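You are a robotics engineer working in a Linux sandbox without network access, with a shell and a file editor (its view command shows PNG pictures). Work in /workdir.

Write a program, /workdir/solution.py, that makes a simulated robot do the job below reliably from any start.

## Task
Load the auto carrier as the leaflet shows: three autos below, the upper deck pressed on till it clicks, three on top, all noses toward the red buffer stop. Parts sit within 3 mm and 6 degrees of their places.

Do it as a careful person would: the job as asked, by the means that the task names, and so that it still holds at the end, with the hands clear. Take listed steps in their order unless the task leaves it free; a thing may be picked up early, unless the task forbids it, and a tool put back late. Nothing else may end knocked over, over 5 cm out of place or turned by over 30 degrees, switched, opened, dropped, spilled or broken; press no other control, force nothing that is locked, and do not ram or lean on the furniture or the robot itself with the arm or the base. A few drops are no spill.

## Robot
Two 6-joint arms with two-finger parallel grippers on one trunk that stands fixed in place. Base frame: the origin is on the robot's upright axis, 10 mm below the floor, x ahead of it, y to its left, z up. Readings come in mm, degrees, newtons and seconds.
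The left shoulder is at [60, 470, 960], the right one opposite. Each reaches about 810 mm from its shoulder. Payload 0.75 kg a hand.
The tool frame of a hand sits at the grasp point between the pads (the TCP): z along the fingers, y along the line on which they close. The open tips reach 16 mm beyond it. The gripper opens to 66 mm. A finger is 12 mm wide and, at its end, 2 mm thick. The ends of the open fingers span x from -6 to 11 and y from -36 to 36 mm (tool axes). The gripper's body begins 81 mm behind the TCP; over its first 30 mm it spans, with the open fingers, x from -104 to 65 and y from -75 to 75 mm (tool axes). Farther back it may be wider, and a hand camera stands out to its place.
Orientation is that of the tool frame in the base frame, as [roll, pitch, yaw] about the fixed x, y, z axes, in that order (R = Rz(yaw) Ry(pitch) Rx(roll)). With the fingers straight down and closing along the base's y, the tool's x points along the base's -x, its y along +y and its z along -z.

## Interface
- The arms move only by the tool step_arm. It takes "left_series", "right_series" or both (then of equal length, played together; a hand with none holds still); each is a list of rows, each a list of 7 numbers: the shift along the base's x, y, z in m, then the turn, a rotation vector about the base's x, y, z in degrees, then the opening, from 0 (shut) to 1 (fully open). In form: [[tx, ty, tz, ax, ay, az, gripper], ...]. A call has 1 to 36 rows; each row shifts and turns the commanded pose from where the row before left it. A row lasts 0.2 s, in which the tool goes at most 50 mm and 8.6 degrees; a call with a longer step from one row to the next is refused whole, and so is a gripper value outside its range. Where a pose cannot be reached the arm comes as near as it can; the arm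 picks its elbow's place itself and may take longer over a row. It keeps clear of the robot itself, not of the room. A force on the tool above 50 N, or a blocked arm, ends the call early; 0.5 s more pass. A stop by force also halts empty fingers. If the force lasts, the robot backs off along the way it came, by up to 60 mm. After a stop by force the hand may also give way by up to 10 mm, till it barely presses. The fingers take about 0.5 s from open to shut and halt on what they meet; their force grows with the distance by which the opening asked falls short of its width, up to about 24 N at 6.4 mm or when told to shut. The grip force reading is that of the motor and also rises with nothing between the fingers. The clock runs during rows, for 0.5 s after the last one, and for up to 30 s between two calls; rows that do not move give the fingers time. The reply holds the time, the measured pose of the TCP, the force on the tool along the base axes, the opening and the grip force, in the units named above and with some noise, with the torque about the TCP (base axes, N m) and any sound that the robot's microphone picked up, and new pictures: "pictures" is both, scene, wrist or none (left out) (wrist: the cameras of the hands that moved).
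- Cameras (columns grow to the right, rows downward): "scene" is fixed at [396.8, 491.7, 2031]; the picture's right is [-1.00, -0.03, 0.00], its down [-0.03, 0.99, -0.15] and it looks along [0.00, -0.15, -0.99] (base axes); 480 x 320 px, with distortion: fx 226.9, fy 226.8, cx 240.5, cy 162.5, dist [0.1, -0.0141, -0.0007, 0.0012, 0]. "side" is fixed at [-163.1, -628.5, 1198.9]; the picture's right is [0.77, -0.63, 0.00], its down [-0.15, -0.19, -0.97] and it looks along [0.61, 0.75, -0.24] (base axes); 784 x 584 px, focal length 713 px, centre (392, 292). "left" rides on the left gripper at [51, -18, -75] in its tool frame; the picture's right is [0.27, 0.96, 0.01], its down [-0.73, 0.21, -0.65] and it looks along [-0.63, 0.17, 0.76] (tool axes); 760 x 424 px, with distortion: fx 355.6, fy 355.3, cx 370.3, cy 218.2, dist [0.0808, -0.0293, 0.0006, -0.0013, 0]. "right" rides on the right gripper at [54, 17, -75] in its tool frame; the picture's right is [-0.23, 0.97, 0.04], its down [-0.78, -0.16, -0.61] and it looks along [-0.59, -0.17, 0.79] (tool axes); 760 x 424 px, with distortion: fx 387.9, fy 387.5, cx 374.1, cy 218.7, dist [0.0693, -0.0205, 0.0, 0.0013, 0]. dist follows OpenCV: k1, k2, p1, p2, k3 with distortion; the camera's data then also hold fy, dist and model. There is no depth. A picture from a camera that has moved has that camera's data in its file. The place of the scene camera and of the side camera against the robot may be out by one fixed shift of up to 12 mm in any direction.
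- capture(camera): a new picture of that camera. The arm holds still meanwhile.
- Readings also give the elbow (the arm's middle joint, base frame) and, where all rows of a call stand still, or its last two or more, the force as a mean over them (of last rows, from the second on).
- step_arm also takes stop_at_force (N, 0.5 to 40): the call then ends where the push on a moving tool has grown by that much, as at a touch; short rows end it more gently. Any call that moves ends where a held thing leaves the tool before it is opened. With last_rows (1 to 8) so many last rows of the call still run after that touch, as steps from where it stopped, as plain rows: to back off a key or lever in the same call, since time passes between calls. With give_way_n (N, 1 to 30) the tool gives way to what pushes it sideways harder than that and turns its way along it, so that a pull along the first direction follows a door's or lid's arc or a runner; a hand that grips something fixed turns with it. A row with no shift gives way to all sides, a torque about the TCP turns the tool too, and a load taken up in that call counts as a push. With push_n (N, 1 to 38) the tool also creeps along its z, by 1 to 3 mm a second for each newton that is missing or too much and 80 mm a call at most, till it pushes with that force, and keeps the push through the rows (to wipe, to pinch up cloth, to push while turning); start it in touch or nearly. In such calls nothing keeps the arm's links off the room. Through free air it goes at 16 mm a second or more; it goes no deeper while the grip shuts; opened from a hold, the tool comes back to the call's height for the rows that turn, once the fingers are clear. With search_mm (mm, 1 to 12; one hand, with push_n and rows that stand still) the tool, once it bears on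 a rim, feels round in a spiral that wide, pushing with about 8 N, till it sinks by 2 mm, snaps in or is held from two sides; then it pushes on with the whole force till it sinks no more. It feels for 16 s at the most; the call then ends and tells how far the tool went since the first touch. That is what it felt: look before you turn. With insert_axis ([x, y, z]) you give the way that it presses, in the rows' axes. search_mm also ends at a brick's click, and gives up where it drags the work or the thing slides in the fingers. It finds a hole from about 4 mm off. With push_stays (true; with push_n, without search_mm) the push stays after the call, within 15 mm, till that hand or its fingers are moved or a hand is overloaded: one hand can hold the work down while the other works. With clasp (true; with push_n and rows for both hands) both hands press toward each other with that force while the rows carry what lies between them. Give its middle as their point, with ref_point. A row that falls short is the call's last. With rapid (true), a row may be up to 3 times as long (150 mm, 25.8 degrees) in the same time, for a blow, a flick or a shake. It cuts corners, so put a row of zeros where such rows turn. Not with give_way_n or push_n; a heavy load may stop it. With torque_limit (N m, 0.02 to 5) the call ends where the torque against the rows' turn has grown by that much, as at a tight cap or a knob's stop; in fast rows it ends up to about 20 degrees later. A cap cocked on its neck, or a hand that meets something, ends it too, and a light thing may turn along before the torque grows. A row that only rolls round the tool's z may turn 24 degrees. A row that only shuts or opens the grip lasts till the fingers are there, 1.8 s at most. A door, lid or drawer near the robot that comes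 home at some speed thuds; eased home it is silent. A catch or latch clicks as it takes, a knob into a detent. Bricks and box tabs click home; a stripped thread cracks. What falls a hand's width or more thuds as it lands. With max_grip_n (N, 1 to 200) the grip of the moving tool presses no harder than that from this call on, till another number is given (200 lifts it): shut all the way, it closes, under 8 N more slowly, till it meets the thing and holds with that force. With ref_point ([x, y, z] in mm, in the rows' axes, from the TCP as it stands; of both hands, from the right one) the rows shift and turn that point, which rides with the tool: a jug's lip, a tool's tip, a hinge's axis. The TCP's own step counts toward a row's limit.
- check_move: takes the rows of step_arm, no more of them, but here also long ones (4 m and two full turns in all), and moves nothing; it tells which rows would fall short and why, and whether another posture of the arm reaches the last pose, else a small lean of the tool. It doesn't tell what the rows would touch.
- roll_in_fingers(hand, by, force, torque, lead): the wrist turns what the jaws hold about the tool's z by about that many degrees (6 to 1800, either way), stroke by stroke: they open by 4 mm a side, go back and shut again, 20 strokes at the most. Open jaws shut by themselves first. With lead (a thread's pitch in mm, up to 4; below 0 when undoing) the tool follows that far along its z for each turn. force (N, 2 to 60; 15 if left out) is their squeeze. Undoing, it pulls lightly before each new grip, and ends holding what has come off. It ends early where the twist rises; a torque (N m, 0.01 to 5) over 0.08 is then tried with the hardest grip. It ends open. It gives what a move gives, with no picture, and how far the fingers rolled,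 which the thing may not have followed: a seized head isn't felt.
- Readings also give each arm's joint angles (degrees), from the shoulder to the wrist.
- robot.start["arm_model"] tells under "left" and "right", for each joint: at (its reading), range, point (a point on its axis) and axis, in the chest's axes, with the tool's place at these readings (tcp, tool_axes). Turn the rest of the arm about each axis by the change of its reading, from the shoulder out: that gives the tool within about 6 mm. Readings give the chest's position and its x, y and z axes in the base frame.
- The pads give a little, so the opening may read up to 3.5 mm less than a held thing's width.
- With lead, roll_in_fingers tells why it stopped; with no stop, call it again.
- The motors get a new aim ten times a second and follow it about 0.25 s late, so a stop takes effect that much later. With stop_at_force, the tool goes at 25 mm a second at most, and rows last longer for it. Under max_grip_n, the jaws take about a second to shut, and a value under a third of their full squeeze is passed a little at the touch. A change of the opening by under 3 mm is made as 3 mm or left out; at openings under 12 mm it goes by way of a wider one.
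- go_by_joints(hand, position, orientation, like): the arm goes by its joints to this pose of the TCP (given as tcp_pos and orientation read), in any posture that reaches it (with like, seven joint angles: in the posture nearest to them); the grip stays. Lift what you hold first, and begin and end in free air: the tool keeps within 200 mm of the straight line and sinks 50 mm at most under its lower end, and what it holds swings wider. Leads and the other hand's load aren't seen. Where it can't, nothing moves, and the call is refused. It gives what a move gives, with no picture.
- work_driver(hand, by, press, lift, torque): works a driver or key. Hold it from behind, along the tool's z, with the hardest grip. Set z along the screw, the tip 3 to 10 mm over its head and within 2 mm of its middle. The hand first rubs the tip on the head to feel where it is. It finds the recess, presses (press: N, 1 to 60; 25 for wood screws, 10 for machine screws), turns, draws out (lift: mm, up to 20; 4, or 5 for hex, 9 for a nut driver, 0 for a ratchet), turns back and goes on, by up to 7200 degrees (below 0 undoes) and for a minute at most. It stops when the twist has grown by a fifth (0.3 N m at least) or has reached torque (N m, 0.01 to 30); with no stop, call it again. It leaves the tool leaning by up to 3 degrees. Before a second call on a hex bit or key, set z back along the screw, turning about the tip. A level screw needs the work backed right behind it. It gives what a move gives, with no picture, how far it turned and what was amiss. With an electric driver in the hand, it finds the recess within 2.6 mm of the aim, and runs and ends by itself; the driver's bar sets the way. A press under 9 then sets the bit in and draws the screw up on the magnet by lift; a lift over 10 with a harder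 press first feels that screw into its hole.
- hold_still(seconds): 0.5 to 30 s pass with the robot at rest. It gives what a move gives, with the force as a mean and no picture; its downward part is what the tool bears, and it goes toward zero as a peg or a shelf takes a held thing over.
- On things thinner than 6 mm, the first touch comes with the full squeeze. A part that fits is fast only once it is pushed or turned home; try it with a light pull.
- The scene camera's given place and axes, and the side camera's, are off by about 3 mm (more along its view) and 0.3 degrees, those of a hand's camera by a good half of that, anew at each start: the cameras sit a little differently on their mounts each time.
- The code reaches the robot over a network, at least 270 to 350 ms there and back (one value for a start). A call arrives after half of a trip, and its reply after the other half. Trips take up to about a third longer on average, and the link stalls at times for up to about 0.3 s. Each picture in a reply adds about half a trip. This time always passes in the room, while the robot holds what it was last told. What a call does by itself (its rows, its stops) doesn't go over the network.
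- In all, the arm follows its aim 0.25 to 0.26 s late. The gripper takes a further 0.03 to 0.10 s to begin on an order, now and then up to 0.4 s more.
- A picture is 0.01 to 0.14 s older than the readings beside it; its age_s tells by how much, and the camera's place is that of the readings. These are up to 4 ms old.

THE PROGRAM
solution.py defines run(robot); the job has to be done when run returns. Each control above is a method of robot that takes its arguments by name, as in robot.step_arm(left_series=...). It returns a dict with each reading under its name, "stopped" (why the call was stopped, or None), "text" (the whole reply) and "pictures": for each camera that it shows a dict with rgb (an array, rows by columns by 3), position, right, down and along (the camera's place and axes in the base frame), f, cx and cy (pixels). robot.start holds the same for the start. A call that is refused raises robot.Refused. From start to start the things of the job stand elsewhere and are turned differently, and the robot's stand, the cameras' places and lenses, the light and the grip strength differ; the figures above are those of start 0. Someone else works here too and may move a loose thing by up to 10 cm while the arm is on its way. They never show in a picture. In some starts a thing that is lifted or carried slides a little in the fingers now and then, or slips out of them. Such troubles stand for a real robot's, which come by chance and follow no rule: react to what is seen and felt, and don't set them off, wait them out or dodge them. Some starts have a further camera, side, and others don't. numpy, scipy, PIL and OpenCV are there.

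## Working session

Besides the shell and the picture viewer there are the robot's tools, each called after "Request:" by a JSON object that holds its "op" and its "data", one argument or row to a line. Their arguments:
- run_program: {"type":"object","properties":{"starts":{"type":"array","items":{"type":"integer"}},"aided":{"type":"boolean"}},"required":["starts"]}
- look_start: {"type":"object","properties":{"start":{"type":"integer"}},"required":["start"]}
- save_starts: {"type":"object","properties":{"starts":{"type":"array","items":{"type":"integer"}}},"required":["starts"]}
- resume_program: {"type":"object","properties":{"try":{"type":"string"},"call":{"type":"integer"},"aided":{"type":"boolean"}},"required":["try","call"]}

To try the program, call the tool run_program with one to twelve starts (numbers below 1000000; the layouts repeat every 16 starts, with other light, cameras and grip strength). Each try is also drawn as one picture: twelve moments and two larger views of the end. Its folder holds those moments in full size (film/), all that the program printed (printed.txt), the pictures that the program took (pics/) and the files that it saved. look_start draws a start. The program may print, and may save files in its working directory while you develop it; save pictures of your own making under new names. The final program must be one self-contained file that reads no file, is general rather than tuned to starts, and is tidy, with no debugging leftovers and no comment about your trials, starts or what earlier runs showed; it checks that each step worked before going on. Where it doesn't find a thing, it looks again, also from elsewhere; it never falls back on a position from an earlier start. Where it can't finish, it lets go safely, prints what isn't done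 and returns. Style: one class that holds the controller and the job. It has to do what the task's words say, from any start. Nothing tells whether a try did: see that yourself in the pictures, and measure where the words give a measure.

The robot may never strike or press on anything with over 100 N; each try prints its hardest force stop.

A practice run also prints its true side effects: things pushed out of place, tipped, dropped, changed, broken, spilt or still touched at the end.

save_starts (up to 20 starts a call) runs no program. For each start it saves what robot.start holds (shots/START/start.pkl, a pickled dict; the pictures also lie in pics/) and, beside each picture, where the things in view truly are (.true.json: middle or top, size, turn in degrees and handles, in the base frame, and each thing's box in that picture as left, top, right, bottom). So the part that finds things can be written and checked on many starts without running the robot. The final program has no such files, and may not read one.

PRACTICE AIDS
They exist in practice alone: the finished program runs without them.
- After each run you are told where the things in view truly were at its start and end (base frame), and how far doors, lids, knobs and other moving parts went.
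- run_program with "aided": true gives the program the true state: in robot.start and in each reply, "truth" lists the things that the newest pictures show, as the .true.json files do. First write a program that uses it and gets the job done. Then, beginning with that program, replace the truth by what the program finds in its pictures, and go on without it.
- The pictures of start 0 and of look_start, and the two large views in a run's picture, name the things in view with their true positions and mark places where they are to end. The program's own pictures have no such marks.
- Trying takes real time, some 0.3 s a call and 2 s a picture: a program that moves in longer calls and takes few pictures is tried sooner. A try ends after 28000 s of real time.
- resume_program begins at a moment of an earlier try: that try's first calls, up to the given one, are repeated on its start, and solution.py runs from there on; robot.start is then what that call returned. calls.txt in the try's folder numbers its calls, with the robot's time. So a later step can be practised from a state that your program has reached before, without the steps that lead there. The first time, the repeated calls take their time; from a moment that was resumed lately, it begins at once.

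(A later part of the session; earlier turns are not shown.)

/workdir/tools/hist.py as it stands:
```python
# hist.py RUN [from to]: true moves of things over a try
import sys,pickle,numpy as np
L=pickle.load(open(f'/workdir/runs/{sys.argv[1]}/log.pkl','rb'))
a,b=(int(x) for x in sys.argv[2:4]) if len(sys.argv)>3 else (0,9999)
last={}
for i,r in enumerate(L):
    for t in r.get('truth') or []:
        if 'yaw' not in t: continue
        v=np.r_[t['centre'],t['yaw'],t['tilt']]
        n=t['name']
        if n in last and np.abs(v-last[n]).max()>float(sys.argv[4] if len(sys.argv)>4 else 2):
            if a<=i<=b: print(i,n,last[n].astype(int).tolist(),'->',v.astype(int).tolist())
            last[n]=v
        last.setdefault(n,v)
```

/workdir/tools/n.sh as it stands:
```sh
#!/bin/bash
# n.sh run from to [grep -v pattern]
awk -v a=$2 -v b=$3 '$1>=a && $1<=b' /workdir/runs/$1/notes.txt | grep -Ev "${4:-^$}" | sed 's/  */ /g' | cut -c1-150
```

View /workdir/view/a.png

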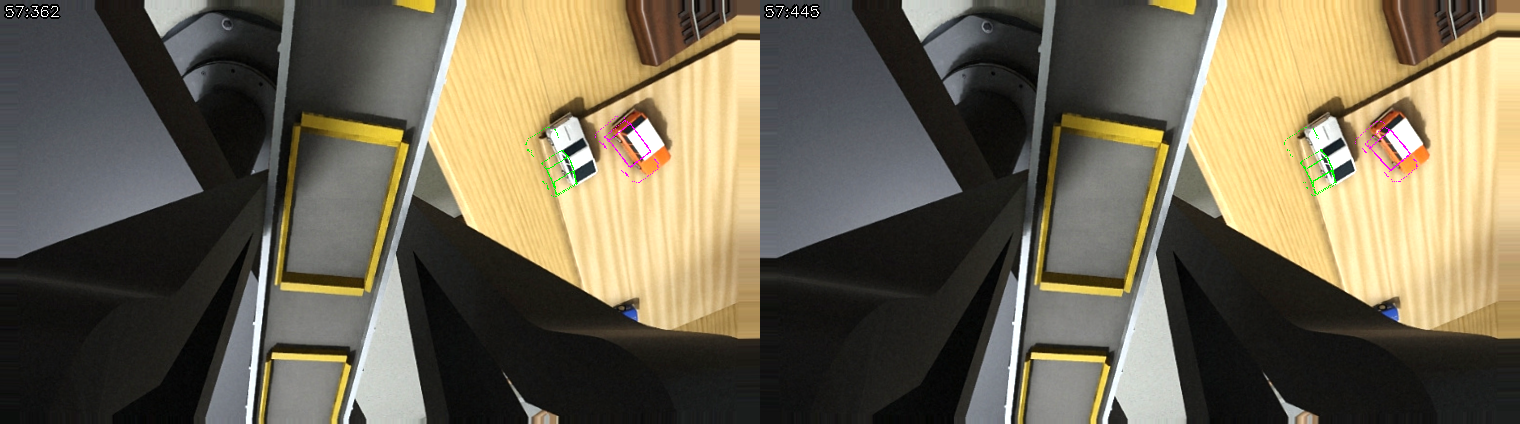

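```bash
cd /workdir; tools/n.sh 021_start57 154 200 "PRINT" | cut -c1-100 | head -60; python3 tools/hist.py 021_start57 150 200 3 | grep -v yellow | head -20
```

```text
154 see yellow 2 0.80 0.79 266 [ 0.65 -0.17 0.06 -0.44 -0.57 0.05] 
155 drive left 2 [436.71 83.91 813.93] err [0.36 1.64 0.65 0.14 0.14 0.25]
156 drive left 1 [436.71 83.91 807.93] err [-0.05 0.68 -0.83 0.1 0.22 0.2 ]
157 gripped 20.20 21.20 [0.25 0. 2.77]
158 drive left 12 [460.93 324.53 873.24] err [-0.09 -0.48 -1.72 0.1 0.18 -0.18]
159 hold 1 0.72 0.54 185 [ 0.63 -0.15 0.77 -0.01 0.04 -0.11]
159 see carrier 1 0.12 0.34 28 [-0.52 -0.15 -0.88 -0.33 -0.38 -0.46] 
159 SETBACK the carrier is not where it was
160 drive left 9 [ 344.77 365.21 1014.25] err [ 1.62 -1.42 -0.46 -0.28 -0.28 0.63]
161 see carrier 9 0.52 0.65 203 [495. 204. 830.] 
162 drive left 10 [477.28 264.14 873.33] err [-2.34 0.58 -0.62 0.29 0.37 -0.18]
163 hold 1 0.72 0.56 186 [ 0.05 -0.02 0.17 -0.11 -0.01 0.08]
163 see carrier 1 0.60 0.74 168 [ 1.54 -1.6 -1.91 1.44 -2.63 0.28] 
164 drive left 3 [477.88 261.78 854.92] err [ 0.67 -0.93 5.22 -0.16 -0.41 0.19]
165 drive left 2 [477.88 261.78 847.62] err [ 2.04 -2.6 7.49 -0.35 -0.8 -0.24]
166 drive left 1 [477.88 261.78 847.62] err [ 1.65 -1.89 4.07 -0.33 -0.5 -0.04]
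167 SETBACK something keeps the yellow pickup from its seat
168 drive left 4 [478.37 262.64 871.48] err [ 0.02 2.14 -4.03 0.22 0.23 0.03]
169 hold 19 0.73 0.54 183 [-1.15 0.16 3.24 1.69 8.32 0.05]
169 see carrier 1 0.66 0.75 163 [-0.19 -0.19 -0.08 0.94 -1.89 0.06] 
170 drive left 4 [477.72 261.36 850.5 ] err [ 0.51 2.1 1.87 0.18 -0.12 0.3 ]
171 drive left 1 [477.72 261.36 843.2 ] err [ 1.21 1.7 8.21 0.07 -0.43 0.39]
172 drive left 1 [477.72 261.36 843.2 ] err [ 1.52 1.5 8.22 0.02 -0.29 -0.03]
173 SETBACK something keeps the yellow pickup from its seat
174 drive left 3 [478.11 261.66 867.2 ] err [-0.44 -1.3 -5.24 0.04 0.08 -0.19]
175 hold 1 0.63 0.43 162 [-0.17 0.2 0.64 0.38 3.16 0.05]
175 see carrier 1 0.56 0.76 127 [ 0.56 -0.44 -0.35 1.18 1.41 0.19] 
176 drive left 3 [479.27 260.34 850.35] err [-4.17 2.89 -0.27 1.06 0.64 0.53]
177 drive left 1 [479.27 260.34 843.05] err [-2.02 2.58 7. 0.78 0.19 0.54]
178 drive left 1 [479.27 260.34 843.05] err [ 1.18 0.63 1.07 0.1 -0.35 -0.04]
179 drive left 1 [479.27 260.34 843.05] err [ 1.29 0.53 0.97 0.07 -0.28 -0.1 ]
180 drive left 1 [479.27 260.34 843.05] err [ 1.08 0.62 0.87 0.08 -0.28 -0.2 ]
181 drive left 1 [479.27 260.34 843.05] err [ 1.3 0.44 0.85 0.14 -0.16 0.04]
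182 SETBACK something keeps the yellow pickup from its seat
183 drive left 3 [479.07 261.15 867.08] err [ -3.01 0.68 -18.38 0.02 1.28 0.34]
184 hold 19 0.66 0.60 190 [ 1.49 -0.28 3.65 -0.87 19.13 -0.51]
184 see carrier 1 0.72 0.74 144 [ 0.31 -0.49 -1.53 1.52 1.21 0.44] 
185 drive left 6 [480. 256.83 843.02] err [-2.61 0.67 -4.3 0.97 0.71 0.45]
186 drive left 1 [480. 256.83 835.72] err [-0.99 -0. 2.35 0.76 -0. 0.52]
187 drive left 1 [480. 256.83 835.72] err [-0.62 -0.31 2.49 0.38 -0.14 0.24]
188 drive left 1 [480. 256.83 835.72] err [-0.51 -0.21 2.69 0.34 -0.04 0.09]
189 drive left 1 [480. 256.83 835.72] err [-0.63 -0.24 2.71 0.24 -0.07 0.1 ]
190 drive left 1 [480. 256.83 835.72] err [-0.63 -0.24 2.71 0.24 -0.07 0.1 ]
191 SETBACK something keeps the yellow pickup from its seat
192 drive left 13 [192.3 34.76 936.03] err [ -1.33 1.1 -12.31 0.8 0.25 -0.51]
193 see white 1 0.20 0.32 58 [-2.24 -0.74 -1.64 -2.68 -1.15 1.78] 
193 see orange 1 0.07 0.20 22 [ 0.47 -1.42 0.63 2.35 -2.07 2.77] 
193 relay 0 [428. 78.] 0.00 4.01 0.00
194 drive left 14 [415.92 78.26 826.86] err [-1.91 1.54 -8.2 0.41 0.16 -0.17]
195 hold 19 0.19 0.19 48 [ 1.49 1.53 -1.25 -2.81 -13.29 -0.04]
196 drive left 1 [415.92 78.26 807.86] err [-1.01 0.78 -3.97 0.27 0.3 -0.28]
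197 drive left 2 [414.91 79.03 797.73] err [ 2.44 -1.21 5.48 -0.22 -0.75 -0.17]
200 drive left 4 [417.37 76.81 835.24] err [-1.08 -1.34 -2.83 -0.08 0.26 -0.38]
200 pick left yellow 1.51 side 0 roll (0, 0) [8. 0. 3.62] lean 15.00 34
165 teal model wagon [460, 267, 840, 107, 1] -> [467, 263, 834, 106, 0]
183 teal model wagon [467, 263, 834, 106, 0] -> [465, 262, 839, 107, 3]
192 teal model wagon [465, 262, 839, 107, 3] -> [179, 38, 926, 79, 38]
194 teal model wagon [179, 38, 926, 79, 38] -> [400, 85, 817, 0, 3]
196 teal model wagon [400, 85, 817, 0, 3] -> [401, 84, 803, 0, 3]
```

```bash
cd /workdir && wc -l dev/*.py && sed -n 1,420p dev/job.py
```

```text
  226 dev/arms.py
  113 dev/geom.py
   10 dev/head.py
 1016 dev/job.py
  107 dev/leaflet.py
   90 dev/models.py
  275 dev/vision.py
 1837 total
from arms import *
# ---- BEGIN
# --------------------------------------------------------------- the job

GRIP_FORCE = 18
GRIP_TOLERANCE = (2, 1.2, 1.3, 1.5, 2, 1.5)
HOVER = 3.5
UNPRESSED = 1.3
# By kind of part and the side that it lies on: where the fingertips go (y, z), the width between
# them, and the roll at which the part is put down. A fallen part tips on from that roll by itself.
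GRASPS = {("auto", 0): (0, 2.5, 21.8, 0), ("auto", 90): (0, 9.6, 13.0, 37), ("auto", 180): (0, 6.8, 21.8, 124),
          ("deck", 0): (0, 15, 34.2, 0), ("deck", 90): (9, 21.5, 9.4, 28)}
NUDGED, SHAKEN = (3, 3, 0.7, 0.4, 0.4, 1.5), (4, 4, 2, 6, 6, 6)
PARKED = {"left": hand_pose((290, 300, 1100), -20), "right": hand_pose((290, -320, 1040), 20)}
LEAFLET_VIEWS = [hand_pose((x, y, 1100), yaw, lean) for x, y, yaw, lean in (
    (290, 400, 50, -15), (270, 470, 35, -20), (280, 400, 75, -15), (240, 460, 60, -20),
    (280, 530, 10, -18), (330, 430, 25, -15), (300, 340, 55, -20))]
CLUTTER = shape([("white", [(x, y - back, z) for x, y in ends
                            for back, z in ((0, 0), (0, 60), (28, 128), (240, 128), (240, 0))])
                 for ends in (((-200, -60), (200, -60)), ((-230, 10), (-100, -75)))])


class AutoLoader:
    """Drives both arms, keeps track of the parts and loads the carrier."""

    def __init__(self, robot):
        self.robot = robot
        self.left, self.right = self.arms = [new_arm(hand, robot.start) for hand in ("left", "right")]
        self.left.other, self.right.other = self.right, self.left
        self.scale = 1.0
        self.table = 800.0
        self.things = {}
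        self.stays = []
        self.last_seen = {}
        self.order = []
        self.loaded = {}
        self.placed = []
        self.clicked = False
        self.upset = False
        self.setbacks = 0
        self.fixtures = {}
        self.page = None
        self.ground = None
        self.take_readings(robot.start)

    # ------------------------------------------------------------ moving

    def take_readings(self, reply):
        for arm in self.arms:
            arm.joints = backward(arm, read_pose(reply, arm.hand), np.array(reply[arm.hand + "_joint angles"])[JOINTS])
            arm.width = reply[arm.hand + "_gripper_width"]
        self.clicked |= any(sound in str(reply.get("heard")) for sound in ("snap", "click"))
        for line in reply["text"].splitlines():  #DEV
            if not line.startswith(("left", "right", "chest", "time_s", "stopped")): note("text", line[:200])  #DEV

    def tool(self, arm):
        return forward(arm, arm.joints + arm.offsets)[0]

    def send(self, arm, steps, **options):
        """Run these shifts and turns of the command, up to a stop."""
        rows = []
        for step in steps:
            parts = 1 + int(max(norm(step[:3]) / 48, norm(step[3:]) / 8.5))
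            rows += [[*(step[:3] / parts / 1000).tolist(), *(step[3:] / parts).tolist(),
                      float(arm.opening / OPEN)]] * parts
        for first in range(0, len(rows), 36):
            reply = self.robot.step_arm(**{arm.hand + "_series": rows[first:first + 36]}, **options)
            self.take_readings(reply)
            if reply["stopped"]:
                note("stopped", reply["stopped"])  #DEV
                arm.command = command_for(arm, arm.joints, 0)
                doubt_play(arm)
                break
        if arm.held:
            self.put(arm.held, self.tool(arm) @ arm.hold)
            if arm.width < 4:
                name, arm.held = arm.held, None
                self.forget(name)
                self.last_seen[name][2, 3] = self.rest_height(name) + 35
                self.nudge("carrier")
                raise RuntimeError(f"the {title(name)} has slipped out of the fingers")
        return reply

    def drive(self, arm, *goals, pace=12, free=True, swing=60):
        """Take the tool through these true poses, leading each joint by its sag and dead band.

        No joint may turn by more than swing from one pose to the next.
        """
        way = [arm.joints + arm.offsets]
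        for goal in goals:
            joints = posture(arm, goal)
            if joints is None or np.abs(joints - way[-1]).max() > swing:
                raise RuntimeError(f"the {arm.hand} arm does not reach {goal[:3, 3].round()}")
            way += between(arm, way[-1], joints, pace)
        steps = []
        for a, b in zip(way, way[1:]):
            command = command_for(arm, b - arm.offsets, np.clip((b - a) / 0.1, -1, 1))
            steps.append(gap(arm.command, command))
            arm.command = command
        reply = self.send(arm, steps + [np.zeros(6)])
        if free and not reply["stopped"]:
            went = way[-1] - way[-2] if len(steps) > 3 else arm.joints + arm.offsets - way[0]
            learn_play(arm, went, np.abs(way[-1] - way[0])[1:5].max())
        note("drive", arm.hand, len(steps), goals[-1][:3, 3], "err", gap(goals[-1], self.tool(arm)))  #DEV
        return reply

    def settle(self, arm, goal, tolerance):
        """Bring the tool to within a tolerance (along and about its axes) of a goal close by; False if held back."""
        shortfall = np.zeros(3)
        for attempt in range(8):
            self.drive(arm, goal)
            miss = twist(inv(goal) @ self.tool(arm))
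            if np.all(np.abs(miss) < np.multiply(tolerance, 1 + attempt / 6)):
                break
            shortfall += miss[:3]
            if norm(shortfall) > 12:
                self.relax(arm)
                doubt_play(arm)
                return False
        return True

    def relax(self, arm):
        """Stop pressing on whatever the tool touches."""
        command = command_for(arm, arm.joints, 0)
        step, arm.command = gap(arm.command, command), command
        self.send(arm, [step / 2] * 2)

    def set_opening(self, arm, opening):
        arm.opening = opening
        self.send(arm, [np.zeros(6)] * (3 if opening else 6), max_grip_n=GRIP_FORCE)

    def bulk(self, name):
        return bulk(name, round(self.scale, 2))

    def room(self, body, T, spared, margin=0):
        """How far a body at pose T is from the fixtures and, less a margin, from all parts but one."""
        gaps = [distance(body, T, *fixture) for fixture in self.fixtures.values()]
        gaps += [distance(body, T, self.bulk(name), thing.pose) - margin
                 for name, thing in self.things.items() if name != spared]
        return min(gaps, default=np.inf)

    def apart(self, arm, hand, T):
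        """How far an arm's hand at pose T is from the other hand."""
        return distance(hand, T, bulk("hand", OPEN), self.tool(arm.other))

    def passable(self, arm, route):
        """Whether the hand and its load keep clear of everything on the way through these poses."""
        postures = [posture(arm, T) for T in route]
        if any(joints is None for joints in postures):
            return False
        hand = bulk("hand", round(max(arm.width, arm.opening)))
        bodies = [(hand, np.eye(4))] + ([(self.bulk(arm.held), arm.hold)] if arm.held else [])
        for first, last in zip(postures, postures[1:]):
            for joints in between(arm, first, last, 25):
                T = forward(arm, joints)[0]
                if self.apart(arm, hand, T) < 12 or any(
                        self.room(body, T @ U, arm.held, 15) < 0 or self.trespasses(body, T @ U) for body, U in bodies):
                    return False
        return True

    def outside(self, points):
        """How far these points lie outside the ground on which the job's parts were found."""
        return (points[..., :2] @ self.ground[:, :2].T + self.ground[:, 2]).max(-1)

    def trespasses(self, body, T):
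        """Whether a body at pose T is low over the rest of the table, where other things stand."""
        points = apply(T, body.spots[::3])
        return self.ground is not None and np.any((self.outside(points) > 30) & (points[:, 2] < self.table + 75))

    def travel(self, arm, goal):
        """Go up, across and down to a goal, by the lowest free way."""
        arm.parked = False
        here = self.tool(arm)
        for height in (50, 70, 90, 115, 150, 200, 250, 300):
            first, last = (raised(arm, T, self.table + height) for T in (here, goal))
            hub = (330, arm.points[1, 1] / 4, max(first[2, 3], last[2, 3]))
            for stops in ([], [(first[:3, 3], last)], [(last[:3, 3], first)], [(hub, first), (hub, last)]):
                route = [first, *(raised(arm, shift(*place) @ scaled(T, 0), 0) for place, T in stops), last]
                if self.passable(arm, route) and akin(arm, last, goal):
                    if self.drive(arm, *route, goal, pace=35, swing=360)["stopped"]:
                        raise RuntimeError(f"the {arm.hand} arm was stopped on its way")
                    return
        raise RuntimeError(f"the {arm.hand} hand has no free way")

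    def park(self, arm):
        if not arm.parked and not arm.held:
            self.travel(arm, PARKED[arm.hand])
            arm.parked = True

    # ------------------------------------------------------------ seeing

    def snap(self, arm):
        """A new picture from a hand camera, with the fingers masked out."""
        picture = self.robot.capture(camera=arm.hand)["pictures"][arm.hand]
        arm.joints = backward(arm, camera_pose(picture) @ inv(arm.mount), arm.joints)
        view = develop(picture)
        if arm.width > OPEN - 2 and len(arm.mount_errors) < 7:
            learn_mount(arm, view)
        view.arm, view.joints = arm, arm.joints
        view.pose, tool, _ = true_camera(arm, arm.joints)
        view.clear &= 1 - outline(view, fingers(arm.width), inv(view.pose) @ tool, 4)
        view.clear[:8] = 0
        view.fits = []  #DEV
        shot(view)  #DEV
        return view

    def in_view(self, view, T):
        """A pose in the base frame as one in the camera's frame and in the parts' nominal size."""
        return scaled(inv(view.pose) @ T, 1 / self.scale)

    def in_base(self, view, T):
        return view.pose @ scaled(T, self.scale)

    def rest_height(self, name):
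        return self.table + (35.0 if name == "carrier" else 5.5) * self.scale

    def riders(self, name, T):
        """The poses of the parts that are loaded on one at pose T."""
        return {rider: T @ seat for rider, (base, seat) in self.loaded.items() if base == name}

    def unhidden(self, view, name, T):
        """The pixels in which neither the fingers nor the other parts hide a part at pose T."""
        clear = view.clear.copy()
        own = outline(view, BODIES[name], self.in_view(view, T))
        poses = {other: thing.pose for other, thing in self.things.items() if other != name}
        for other, U in (poses | self.riders(name, T)).items():
            U = self.in_view(view, U)
            if U[2, 3] < 20:
                continue
            cover = outline(view, BODIES[other], U, 3)
            rows, columns = (a[::1 + len(a) // 100] for a in np.nonzero(own & cover))
            if len(rows):
                mine = cast(BODIES[name], *rays_through(view, self.in_view(view, T), columns, rows))[0]
                theirs = cast(BODIES[other], *rays_through(view, U, columns, rows))[0]
                both = np.isfinite(mine + theirs)
                if 2 * (theirs < mine)[both].sum() > both.sum():
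                    clear &= 1 - cover
        return clear

    def match(self, view, name, guess, doubt, clear, slack):
        """Fit a part to the picture from a guess that may be some slack (mm) off, and rate the fit."""
        guess = self.in_view(view, guess)
        reach = int(np.clip(slack * view.K[0, 0] / norm(guess[:3, 3]), 5, 26))
        found = fit(view, BODIES[name], guess, doubt, clear, (reach, reach // 2 + 2, 4, 3))
        found.paint = agreement(view, BODIES[name], found.pose, clear)
        found.shown = showing(view, BODIES[name], found.pose)
        found.score = found.share * found.paint * min(found.count / 50, 1)
        found.merit = found.score * found.count ** 0.5
        return found

    def search(self, view, name, radius, side):
        """Fits of a part, lying on this side, at its likeliest poses around the place where it was last seen."""
        if held := view.arm.held:
            cover = outline(view, BODIES[held], self.in_view(view, self.things[held].pose), 8)
            view = amended(view, clear=view.clear & (1 - cover))
        last = self.things[name].pose if name in self.things else self.last_seen[name]
        heights = [last[2, 3]] + [self.rest_height(name)] * bool(abs(last[2, 3] - self.rest_height(name)) > 10)
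        guesses = [guess for z in heights for guess in likely_poses(
            view, BODIES[name], np.append(last[:2, 3], z), radius, self.scale, 3 if side else 4, side)]

        def fitted(guess):
            if name in AUTOS:
                return self.match(view, name, guess, (6, 6, 12, 6, 6, 8), view.clear, 6)
            return self.match(view, name, guess, (12, 12, 15, 5, 5, 5), self.unhidden(view, name, guess), 10)

        if name in AUTOS:
            fits = [fitted(guess @ turn(z=flip)) for guess in guesses for flip in (0, 180)]
        else:
            fits = [fitted(shift(*nearer * (view.pose - guess)[:3, 3]) @ facing(guess, last))
                    for guess in guesses for nearer in (-0.06, 0, 0.06)]
            fits.sort(key=lambda found: -found.merit)
            fits += [fitted(self.in_base(view, found.pose @ shift(bay))) for found in fits[:1] for bay in BAYS]
        lowest = self.rest_height(name) - (80 if self.ground is None else 22)
        return [found for found in fits if found.shown > 0.55 and self.in_base(view, found.pose)[2, 3] > lowest]

    def sight(self, view, name, radius=0):
        """A part's pose by this picture, or None. With a radius, it is also sought that far from where it was.

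        A fit at the expected pose is believed more readily than one elsewhere, and rules out
        those that differ from it mainly in depth.
        """
        thing, fits, confirmed = self.things.get(name), [], False
        if thing and showing(view, BODIES[name], self.in_view(view, thing.pose)) > (0.4 if name in AUTOS else 0.15):
            if self.ground is None:
                doubt, slack = (12, 12, 12, 4, 4, 4), 10
            else:
                doubt, slack = ((3, 3, 2, 4, 4, 4) if name in AUTOS else (2, 2, 1, 0.7, 0.7, 1.5)), 4
            mix_ups = [turn(z=180)] if name in AUTOS else [shift(bay * self.scale) for bay in BAYS if bay]
            guesses = [thing.pose] + [thing.pose @ mix_up for mix_up in mix_ups if radius]
            fits = [self.match(view, name, T, doubt, self.unhidden(view, name, T), slack) for T in guesses]
            if self.ground is not None and norm(gap(thing.pose, self.in_base(view, fits[0].pose))) < 9:
                fits[0].score += 0.07
                confirmed = fits[0].score > 0.3
            fits[0].merit *= 1.15
        elif thing and self.ground is not None:
            return None
        if radius and not (fits and fits[0].score > 0.48):
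            for side in (0, 90, 180) if self.upset and name != "carrier" else (0,):
                fits += self.search(view, name, radius, side)
        if confirmed:
            fits = [found for found in fits if not in_line(fits[0].pose, found.pose)]
        found = max(fits, key=lambda found: found.merit, default=None)
        self.fits = fits  #DEV
        if found: note("  see", name, len(fits), "%.2f %.2f %d" % (found.share, found.paint, found.count), gap(thing.pose, self.in_base(view, found.pose)) if thing else twist(self.in_base(view, found.pose))[:3].round(), side_of(self.in_base(view, found.pose)) or "")  #DEV
        if found: view.fits.append((name, found.pose))  #DEV
        if found is None or found.score < 0.25:
            return None
        self.enter(view, name, found)
        return self.in_base(view, found.pose)

    def forget(self, name):
        self.last_seen[name] = self.things.pop(name).pose.copy()

    def put(self, name, T, doubt=(100,) * 6):
        """Note that a part has come to a new pose, give or take a doubt along and about the base's axes."""
        grounded = self.ground is None or name == "carrier"
        level = grounded or abs(T[2, 3] - self.rest_height(name)) < 9 and tilt(T) < 4
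        self.things[name] = Record(name=name, pose=T, anchor=T, doubt=np.array(doubt), sightings=[],
                                   grounded=grounded, level=level)
        for rider, U in self.riders(name, T).items():
            self.put(rider, U, SHAKEN if rider in AUTOS else NUDGED)

    def nudge(self, name):
        """Note that a part and its load may have been shifted a little."""
        if name in self.things:
            self.put(name, self.things[name].pose, NUDGED)

    def enter(self, view, name, found):
        """Add a fit to the sightings of a part. If it does not agree with them, the part has moved."""
        wobble = inv(axes(found.pose)) @ lever(found.pose[:3, 3]) * np.repeat([0.3, 0.2], 3)
        spread = (12 if name == "carrier" else 3) * inv(found.info + 1e-3 * np.eye(6)) + wobble @ wobble.T
        sighting = Record(arm=view.arm, joints=view.joints, eye=view.pose[:3, 3], pose=found.pose,
                          weight=np.linalg.cholesky(inv(spread)).T, misfit=0.0)
        T = self.in_base(view, found.pose)
        leap = 60 if self.ground is None else 20 if name == "carrier" else 8
        if name not in self.things or np.abs(gap(self.things[name].pose, T)).max() > leap:
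            self.put(name, T)
        thing = self.things[name]
        if not thing.sightings:
            self.stays.append(thing)
        thing.sightings.append(sighting)
        self.adjust()
        view.pose = true_camera(view.arm, view.joints)[0]
        if sighting.misfit > 12: note("  misfit", name, sighting.misfit)  #DEV
        if sighting.misfit > 40 and len(thing.sightings) > 1 and found.shown > 0.5 * (name not in AUTOS):
            thing.sightings.pop()
            self.put(name, T)
            self.enter(view, name, found)

    def adjust(self):
        """Refine the arms' errors, the parts' size, the table's height and all poses from all sightings."""
        size = 14 + 6 * len(self.stays)
        for sweep in range(8):
            H, g = np.zeros((size, size)), np.zeros(size)

            def add(index, J, residual, trust=1.0):
                H[np.ix_(index, index)] += trust * J.T @ J
                g[index] -= trust * J.T @ residual

            add([12, 13], np.diag([1 / 0.06, 1 / 20]), [(self.scale - 1) / 0.06, (self.table - 800) / 20])
            for k, arm in enumerate(self.arms):
                at_work = forward(arm, np.array([35, 35, 70, 0, 75, 0]))[1][:3] / 8
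                J = np.vstack([np.eye(6) / 3, at_work])
                add(6 * k + np.arange(6), J, J @ arm.offsets)
            for k, stay in enumerate(self.stays):
                own = 14 + 6 * k + np.arange(6)
                add(own, np.diag(1 / stay.doubt), gap(stay.anchor, stay.pose) / stay.doubt)
                if stay.level:
                    slant = np.degrees([-stay.pose[1, 2], stay.pose[0, 2]]) / 0.7
                    add(own[3:5], np.eye(2) / 0.7, slant, 1 / (1 + slant @ slant / 4))
                if stay.grounded:
                    above = (stay.pose[2, 3] - self.rest_height(stay.name)) / 2
                    add([own[2], 13], np.array([[0.5, -0.5]]), [above], 1 / (1 + above ** 2 / 4))
                for seen in stay.sightings:
                    camera, tool, J = true_camera(seen.arm, seen.joints)
                    T = camera @ scaled(seen.pose, self.scale)
                    ray = T[:3, 3] - camera[:3, 3]
                    weight = seen.weight @ axes(T).T
                    J = np.c_[lever(T[:3, 3] - tool[:3, 3]) @ J, np.r_[ray / self.scale, 0, 0, 0], -np.eye(6)]
                    residual = weight @ gap(stay.pose, T)
                    seen.misfit = residual @ residual if sweep else seen.misfit
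                    add(np.r_[6 * (seen.arm is self.right) + np.arange(6), 12, own], weight @ J, residual,
                        1 / (1 + seen.misfit / 12))
            step = np.linalg.solve(H, g)
            self.left.offsets += step[:6]
            self.right.offsets += step[6:12]
            self.scale += step[12]
            self.table += step[13]
            for stay, change in zip(self.stays, step[14:].reshape(-1, 6)):
                stay.pose = moved(stay.pose, change)
            if sweep and np.abs(step).max() < 0.1:
                break
        self.sd = np.sqrt(np.diag(inv(H)))  #DEV

    def spots(self, *names):
        """Points all over these parts."""
        return np.vstack([apply(self.things[name].pose, self.bulk(name).spots) for name in names])

    def vantage(self, arm, points, choices):
        """A picture of these points from the best of some (cost, pose) choices, where the hand hides few of them."""
        self.park(arm.other)
        lens, eye, hand = arm.lens, inv(arm.true_mount), bulk("hand", OPEN)
        clear = lens.clear & (1 - outline(lens, fingers(arm.width if arm.held else OPEN), eye))
        if arm.held:
            clear &= 1 - outline(lens, self.bulk(arm.held), eye @ arm.hold)
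        clear = cv2.erode(clear, np.ones((21, 21)), borderValue=0)
        rated = []
        for cost, T in choices:
            within = raised(arm, T, 0)
            hidden = 1 - sample(clear, project(lens, apply(eye @ inv(within), points))[None]).mean()
            rated.append((cost + 15 * hidden + norm(gap(T, within)) / 60, within))
        for _, goal in sorted(rated, key=lambda choice: choice[0]):
            if posture(arm, goal, roomy=True) is not None and self.room(hand, goal, arm.held) > 22:
                self.open_wide(arm)
                self.travel(arm, goal)
                return self.snap(arm)
        raise RuntimeError(f"the {arm.hand} camera cannot be brought over {points.mean(0).round()}")

    def look(self, arm, points, away, taken):
        """A picture of these points from this far away, from a side unlike those of the pictures taken."""
```

```bash
cd /workdir && sed -n 420,760p dev/job.py
```

```text
        """A picture of these points from this far away, from a side unlike those of the pictures taken."""
        here, eye, choices = self.tool(arm), arm.mount[:3, 3], []
        aims = [(19, -2.5 * eye[1], 0), (12, -4.5 * eye[1], 0)] if arm.held else [(9, 0, 0), (20, 0, 0)]
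        for yaw, lean, roll, ray in product(range(0, 360, 15), (5, 25), (0, -15, 15), TIP + aims - eye):
            T = turn(z=yaw) @ turn(x=roll) @ hand_pose((0, 0, 0), 0, lean)
            T = shift(*points.mean(0) - apply(T, eye + away * ray / norm(ray))) @ T
            alike = sum(np.exp(-(norm(gap(view.pose, T @ arm.mount)[3:]) / 60) ** 2) for view in taken)
            choices.append((norm(gap(here, T)[3:]) / 150 + 3 * alike + abs(roll) / 30, T))
        taken.append(self.vantage(arm, points, choices))
        return taken[-1]

    def open_wide(self, arm):
        """Lift the fingers clear of the parts, and have them open on their next move."""
        T = self.tool(arm)
        if arm.held:
            return
        if arm.opening < OPEN and self.room(bulk("hand", OPEN), T, None) < 10:
            self.drive(arm, raised(arm, T, tips(T)[2] + 30), pace=35)
        arm.opening = OPEN

    def locate(self, name):
        """A part's pose. If it is not known, look for it where it was, and then all over the table."""
        views, last = [], self.last_seen[name]
        for x, y in [last[:2, 3]] * 3 + [(440, -250), (440, 0), (440, 250)]:
            if name not in self.things:
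                self.last_seen[name] = shift(x, y, last[2, 3]) @ scaled(last, 0)
                arm = self.left if y > 40 or self.left.held else self.right
                area = [apply(self.last_seen[name], self.bulk(name).spots[::8]), around((x, y, last[2, 3]), 70)]
                self.sight(self.look(arm, np.vstack(area), 270 if name in AUTOS else 340, views), name, 220)
        if name not in self.things:
            self.last_seen[name] = last
            raise RuntimeError(f"the {title(name)} is not to be seen")
        return self.things[name].pose

    # --------------------------------------------------------- surveying

    def read_leaflet(self):
        """The autos in the leaflet's order: below and then on top, each from the rear to the buffer stop."""
        arm, costs = self.left, np.zeros((6, 6))
        orders = np.array(list(permutations(range(6))))
        self.drive(arm, raised(arm, self.tool(arm), 1100), pace=35)
        for goal in LEAFLET_VIEWS:
            self.drive(arm, goal, pace=35, swing=360)
            view = self.snap(arm)
            H = find_page(view)
            if H is None:
                continue
            self.page = Record(joints=view.joints, pose=page_pose(view, H)[0])
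            for bay, cost in drawn_autos(view, H):
                costs[bay] += cost
            totals = costs[range(6), orders].sum(1)
            best, second = np.argsort(totals)[:2]
            note("leaflet", orders[best], totals[best], totals[second])  #DEV
            if totals[second] - totals[best] > 18:
                self.fence_leaflet()
                return [list(AUTOS)[k] for k in orders[best]]
        raise RuntimeError("the leaflet cannot be read")

    def fence_leaflet(self):
        """Keep the hands out of a margin around the leaflet, which stands on the table like a tent."""
        camera = true_camera(self.left, self.page.joints)[0]
        foot = apply(camera @ self.page.pose, (PAGE[0] / 2, PAGE[1], 0))
        size = np.clip((self.table - camera[2, 3]) / (foot[2] - camera[2, 3]), 0.95, 1.05)
        page = camera @ scaled(self.page.pose, size)
        ridge = apply(page, (size * PAGE[0] / 2, 0, 0))
        depth, height = size * PAGE[1] * np.sin(np.radians([PAGE_LEAN, 90 - PAGE_LEAN]))
        profile = [(-18, 15), (18, 15), (55, -height), (-depth - 25, -height)]
        tent = [(side * (size * PAGE[0] / 2 + 15), y, z) for side in (1, -1) for y, z in profile]
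        self.fixtures["leaflet"] = shape([("white", tent)]), pose(ridge, (0, 0, heading(page)))

    def survey(self, arm, names, centre):
        """Find these parts, and look at them from enough sides to learn the arm's errors."""
        views = []
        for count in range(10):
            known = [name for name in names if name in self.things]
            middle = self.spots(*known).mean(0) if known else np.append(centre, self.rest_height(names[0]))
            if known == names:
                view = self.look(arm, self.spots(*names), 290, views)
            else:
                view = self.look(arm, around(middle, 100), 350, views)
            for name in names:
                self.last_seen[name] = shift(*middle[:2], self.rest_height(name))
                self.sight(view, name, 260)
            self.fence_leaflet()
            self.upset |= count > 4
            note("survey", arm.offsets, np.median(arm.mount_errors, 0)[:3], self.scale, self.table)  #DEV
            if count >= 3 and all(name in self.things and len(self.things[name].sightings) > (len(names) == 1) + 1
                                  for name in names):
                return views
        missing = [title(name) for name in names if name not in self.things]
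        if missing:
            raise RuntimeError("not to be seen: " + ", ".join(missing))
        return views

    def buffer_redness(self, views, T):
        """How red the pictures are where the buffer stop would be with the carrier at pose T."""
        beam = np.array([(131.3, y, 1.4) for y in range(-12, 13, 2)])
        values = []
        for view in views:
            pixels = project(view, apply(self.in_view(view, T), beam))[None]
            values += list(tone(sample(view.smooth, pixels))[sample(view.clear, pixels) > 0, 0])
        note("redness", len(values), np.mean(values or [0.0]))  #DEV
        return np.mean(values + [0.65] * 3)

    def survey_table(self):
        """Find all parts, then fit them afresh in all pictures with what has been learnt of the arms."""
        views = self.survey(self.left, ["carrier"], (460, 250)) + self.survey(self.right, ["deck", *AUTOS], (450, -110))
        for view in views:
            view.pose = true_camera(view.arm, view.joints)[0]
        carrier = self.things["carrier"]
        carrier.pose = max((carrier.pose, carrier.pose @ turn(z=180)), key=lambda T: self.buffer_redness(views, T))
        self.put("carrier", carrier.pose)
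        for view, name in product(views, self.things):
            wanted = name == "carrier" or view.arm is self.left
            if wanted and showing(view, BODIES[name], self.in_view(view, self.things[name].pose)) > 0.6:
                self.sight(view, name)
        self.stays = [stay for stay in self.stays if stay is not carrier]
        self.adjust()
        self.fence_leaflet()
        self.ground = ConvexHull(self.spots(*self.things)[:, :2]).equations
        self.fixtures["clutter"] = CLUTTER, facing(self.things["deck"].pose, turn(z=90))

    # ---------------------------------------------------------- planning

    def side(self, name):
        """The side on which a part lies, or lay when it was taken up."""
        return next((arm.job.side for arm in self.arms if arm.held == name), side_of(self.things[name].pose))

    def grips(self, name, side=0, offsets=None, leans=range(-25, 36, 5)):
        """Ways to hold a part, as jobs that lead nowhere yet. A grip is the tool's pose in the part's frame.

        After repeated setbacks the costs are shuffled, so that other ways get their turn.
        """
        kind, pitch, lifts = ("auto", 8, (0, 3)) if name in AUTOS else (name, 18, (0,))
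        if (kind, abs(side)) not in GRASPS:
            return []
        y, z, width, edge = GRASPS[kind, abs(side)]
        middle = scaled(pose((0, y * np.sign(side), z), (-side, 0, 0)), self.scale)
        if side:
            offsets, leans, lifts = [0], range(-20, 21, 5), (0,)
        jobs, chance = [], np.random.default_rng(self.setbacks)
        for flip, lean, offset, margin, lift in product(
                (180, 0), leans, offsets or pitch * np.arange(-2, 3), (13, 7), lifts):
            cost = ((lean - 10) / 20) ** 2 + (offset / pitch) ** 2 * (not offsets)
            cost += 3 * (chance.random() * self.setbacks > 1)
            jobs.append(Record(cost=cost + 0.3 * (flip == 0) + 2 * (margin < 10) + 2 * lift, side=side, lift=lift,
                               grip=middle @ hand_pose((offset, 0, 0), flip, lean), edge=edge * np.sign(side),
                               width=width * self.scale, opening=round(width * self.scale) + margin, poses=[]))
        return jobs

    def rolled(self, name, job, T, roll):
        """The part's pose and the grip on it, if the hand is rolled about the part's length at pose T.

        Where the part is taken, the hand alone is rolled, and its fingers keep clear of the ground.
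        Later the part rolls with it.
        """
        if job.poses:
            return shift(z=abs(np.radians(roll)) * job.width / 2) @ T @ turn(x=roll), job.grip
        up = turn(x=job.side)[2, :3]
        pivot = shift(*tips(job.grip) + (4 if name in AUTOS else 7) * up)
        grip = pivot @ turn(x=roll) @ inv(pivot) @ job.grip
        for up in (up, T[2, :3]):
            ground = self.scale * (BODIES[name].spots @ up).min()
            lowest = (apply(grip, bulk("hand", job.opening).spots) @ up).min()
            grip = shift(*up * max(ground + 2 + job.lift - lowest, 0)) @ grip
        return T, grip

    def stance(self, arm, name, job, T, limit):
        """A job continued to the part's pose T with the best roll about its length, or None."""
        rolls = np.array([0] if job.side and job.poses else [0, 2, -2, 4, -4, 8, -8, 12, -12, 16, -16, 20, -20])
        wrist = apply(job.grip, (0, 0, -WRIST))
        wrists = apply(T, Rotation.from_euler("x", rolls[:, None], degrees=True).apply(wrist))
        reach = norm(wrists + (0, 0, 30) - arm.points[1])
        costs = job.cost + (rolls / (3 if job.poses or job.side else 5)) ** 2 + (np.maximum(reach - 520, 0) / 45) ** 2
        hand, best = bulk("hand", job.opening), None
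        for cost, roll in sorted(zip(costs[reach < REACH - 4], rolls[reach < REACH - 4])):
            if cost >= limit:
                break
            U, grip = self.rolled(name, job, T, roll)
            if posture(arm, U @ grip, roomy=True) is None or arm.other.held and self.apart(arm, hand, U @ grip) < 20:
                continue
            cost += max(3 - self.room(hand, U @ grip, name), 0) ** 2
            if cost < limit:
                limit, best = cost, amended(job, cost=cost, grip=grip, poses=job.poses + [U])
                best.roll = getattr(job, "roll", ()) + (int(roll),)  #DEV
        return best

    def plan(self, arm, name, jobs, poses, limit=60, span=0):
        """These jobs, each continued to one of these poses: the best one, and then those within a span of it."""
        plans = []
        for job, T in product(sorted(jobs, key=lambda job: job.cost), poses):
            if job.cost < limit and (job := self.stance(arm, name, job, T, limit)):
                plans.append(job)
                limit = min(limit, job.cost + span)
        return sorted((job for job in plans if job.cost <= limit), key=lambda job: job.cost)

    def takes(self, arm, name, grips=None):
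        """The ways in which an arm can take a part where it is, or the one in which it holds it."""
        source = self.things[name].pose
        if arm.held:
            return [amended(arm.job, cost=0, grip=inv(arm.hold), poses=[source])]
        return self.plan(arm, name, grips or self.grips(name, self.side(name)), [source], span=8)

    def free_spots(self, arm, name):
        """Poses for a part on the ground between the arms, each with its cost: the even and central ones first."""
        middle = np.array([400, -10, self.table + 3])
        view = self.look(arm, around(middle, 90), 330, [])
        for other in self.things.keys() & AUTOS.keys() - self.loaded.keys() - {arm.held}:
            self.sight(view, other, 130 * (other == name))
        grid, pixels = plan_view(view, middle, 200, 2)
        tones = cv2.GaussianBlur(tone(sample(view.smooth, pixels)) * STRESS, (0, 0), 1.5)
        rough = norm(cv2.morphologyEx(tones, cv2.MORPH_GRADIENT, np.ones((3, 3))))
        rough[sample(view.clear, pixels) == 0] = 0.3
        rough[self.outside(grid) > 20] = 9
        self.rough = rough  #DEV
        spots, half = [], 20 if name in AUTOS else 58
        for yaw in range(0, 180, 30):
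            footprint = np.zeros((2 * half + 1,) * 2, np.uint8)
            cv2.fillConvexPoly(footprint, np.int32(cv2.boxPoints(((half, half), (2 * half - 6, 22), yaw)).round()), 1)
            costs = 25 * cv2.dilate(rough, footprint)[::6, ::6] + (norm(grid[::6, ::6] - middle) / 150) ** 2
            spots += [(cost, *place[:2], yaw) for cost, place in zip(costs.flat, grid[::6, ::6].reshape(-1, 3))]
        spots, chosen = np.array(sorted(spots)), []
        while len(spots) and spots[0, 0] < 30 and len(chosen) < 160:
            cost, x, y, yaw = spots[0]
            spot = pose((x, y, middle[2]), (0, 0, yaw))
            free = self.room(self.bulk(name), spot, name) > 16
            chosen += [(cost, spot), (cost, spot @ turn(z=180))] * bool(free)
            spots = spots[norm(spots[:, 1:] - spots[0, 1:]) > 28 * free]
        return chosen

    def plan_relay(self, arm, name, target):
        """How an arm can put a part on a spot where it rights itself, or from which the left arm can load it."""
        spots = self.free_spots(arm, name)
        takes, gives = self.takes(arm, name), self.plan(self.left, name, self.grips(name), [target], span=5)
        best, limit = [], 80
        for count, (cost, spot) in enumerate(spots):
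            if not (takes and gives) or cost > limit or best and count > 30:
                break
            if takes[0].side:
                spot = spot @ scaled(lying(BODIES[name], takes[0].edge), self.scale)
            elif onward := self.plan(self.left, name, gives, [spot], gives[0].cost + 4):
                cost += 2 * onward[0].cost
            else:
                continue
            for job in self.plan(arm, name, takes, [spot], limit - cost):
                best, limit = [job], job.cost + cost
                note("  relay", count, spot[:2, 3], heading(spot), cost, job.cost)  #DEV
        return best

    def plan_handover(self):
        """How the right arm can take the deck by one end and hold it out to the left one."""
        source = self.things["deck"].pose
        end = -np.sign(source[1, 0])
        grips = [job for job in self.grips("deck", 0, [70 * end], range(-35, 36, 5)) if -end * job.grip[0, 2] > 0.3]
        takes = self.takes(self.right, "deck", grips)
        for height in (45, 60, 80):
            spots = [pose((x, y, self.table + height), (0, 0, -90 * end)) for x in (400, 440) for y in (0, 30)]
            spots = [spot for spot in spots if self.room(self.bulk("deck"), spot, "deck") > 18]
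            if jobs := self.plan(self.right, "deck", takes, spots):
                return jobs
        return []

    # ---------------------------------------------------------- handling

    def pick(self, arm, name, job):
        """Take hold of a part as planned, looking at it again on the way down.

        If the fingers meet the ground early, the part lies that much higher than it looked.
        """
        note("pick", arm.hand, name, job.cost, "side", job.side, "roll", job.roll, tips(job.grip), "lean", np.degrees(np.arcsin(job.grip[2, 0])), job.opening)  #DEV

        def above(T, height):
            return shift(z=height) @ T @ job.grip

        def look_again(T, radius, slack):
            if self.sight(self.snap(arm), name, radius) is None:
                self.forget(name)
            elif np.abs(gap(T, self.things[name].pose)).max() < slack:
                return self.things[name].pose
            raise RuntimeError(f"the {title(name)} is not where it was")

        self.park(arm.other)
        self.open_wide(arm)
        self.travel(arm, above(job.poses[0], 45))
        T = look_again(job.poses[0], 150, 20)
        arm.opening = job.opening
        self.drive(arm, above(T, 22))
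        T = look_again(T, 70, 8)
        self.drive(arm, above(T, 6))
        if not self.settle(arm, above(T, 0), GRIP_TOLERANCE):
            T = shift(z=np.clip(gap(above(T, -2), self.tool(arm))[2], 0, 7)) @ T
            if not self.settle(arm, above(T, 0), GRIP_TOLERANCE):
                raise RuntimeError(f"something keeps the fingers from the {title(name)}")
        arm.hold = inv(self.tool(arm)) @ T
        arm.hold[1, 3] -= apply(arm.hold, tips(job.grip))[1]
        self.set_opening(arm, 0)
        note("gripped", arm.width, job.width, tips(inv(arm.hold)))  #DEV
        if not -6 < arm.width - job.width < 1 + 3 * bool(job.side):
            self.set_opening(arm, min(max(arm.width + 8, job.opening), OPEN))
            raise RuntimeError(f"the fingers missed the {title(name)}")
        arm.held, arm.job = name, job
        self.loaded.pop(name, None)
        if arm.other.held:
            self.relax(arm.other)
            self.let_go(arm.other)
            self.park(arm.other)

    def check_hold(self, view):
        """Measure how the part sits in the fingers. That it has slid is believed only of a much better fit."""
        arm = view.arm
        T = true_camera(arm, view.joints)[1] @ arm.hold
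        doubt, trust = ((3, 1, 0.4, 0.6, 0.6, 2), 1.5) if arm.held in AUTOS else ((3, 1, 2, 3, 5, 2), 1.1)
        fits = [self.match(view, arm.held, T, doubt, view.clear, 3)]
        fits[0].merit *= trust
        if fits[0].score * trust < 0.4:
            fits += [self.match(view, arm.held, T @ pose((x, 0, z), (0, pitch, 0)), (5, 1, 3, 3, 8, 2), view.clear, 5)
                     for x, z, pitch in product((-8, 0, 8), (0, -3), (-12, 0, 12))]
        found = max(fits, key=lambda found: found.merit)
        view.fits.append((arm.held, found.pose))  #DEV
        change = inv(T) @ self.in_base(view, found.pose)
        note("  hold", len(fits), "%.2f %.2f %d" % (found.share, found.paint, found.count), twist(change))  #DEV
        if found.score > 0.2:
            arm.hold = arm.hold @ change
            self.put(arm.held, T @ change)

    def let_go(self, arm):
        """Release the held part where it is, and draw the fingers clear of it."""
        arm.held = None
        self.set_opening(arm, arm.job.width + 9)
        T = self.tool(arm)
        way = (0, 0, 1) - T[2, 1] * T[:3, 1]
        self.drive(arm, raised(arm, shift(*32 * way / max(way[2], 0.3)) @ T, 0), pace=10)

    def lower(self, arm):
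        """Lower the held part till it is felt to rest, and release it."""
        top = self.tool(arm)
        height = apply(top @ arm.hold, self.scale * BODIES[arm.held].spots)[:, 2].min() - self.table
        for depth in np.arange(height + 3, 6, -6)[::-1]:
            self.drive(arm, shift(z=-depth) @ top, pace=4, free=False)
            if gap(top, self.tool(arm))[2] > 2.2 - depth:
                break
```

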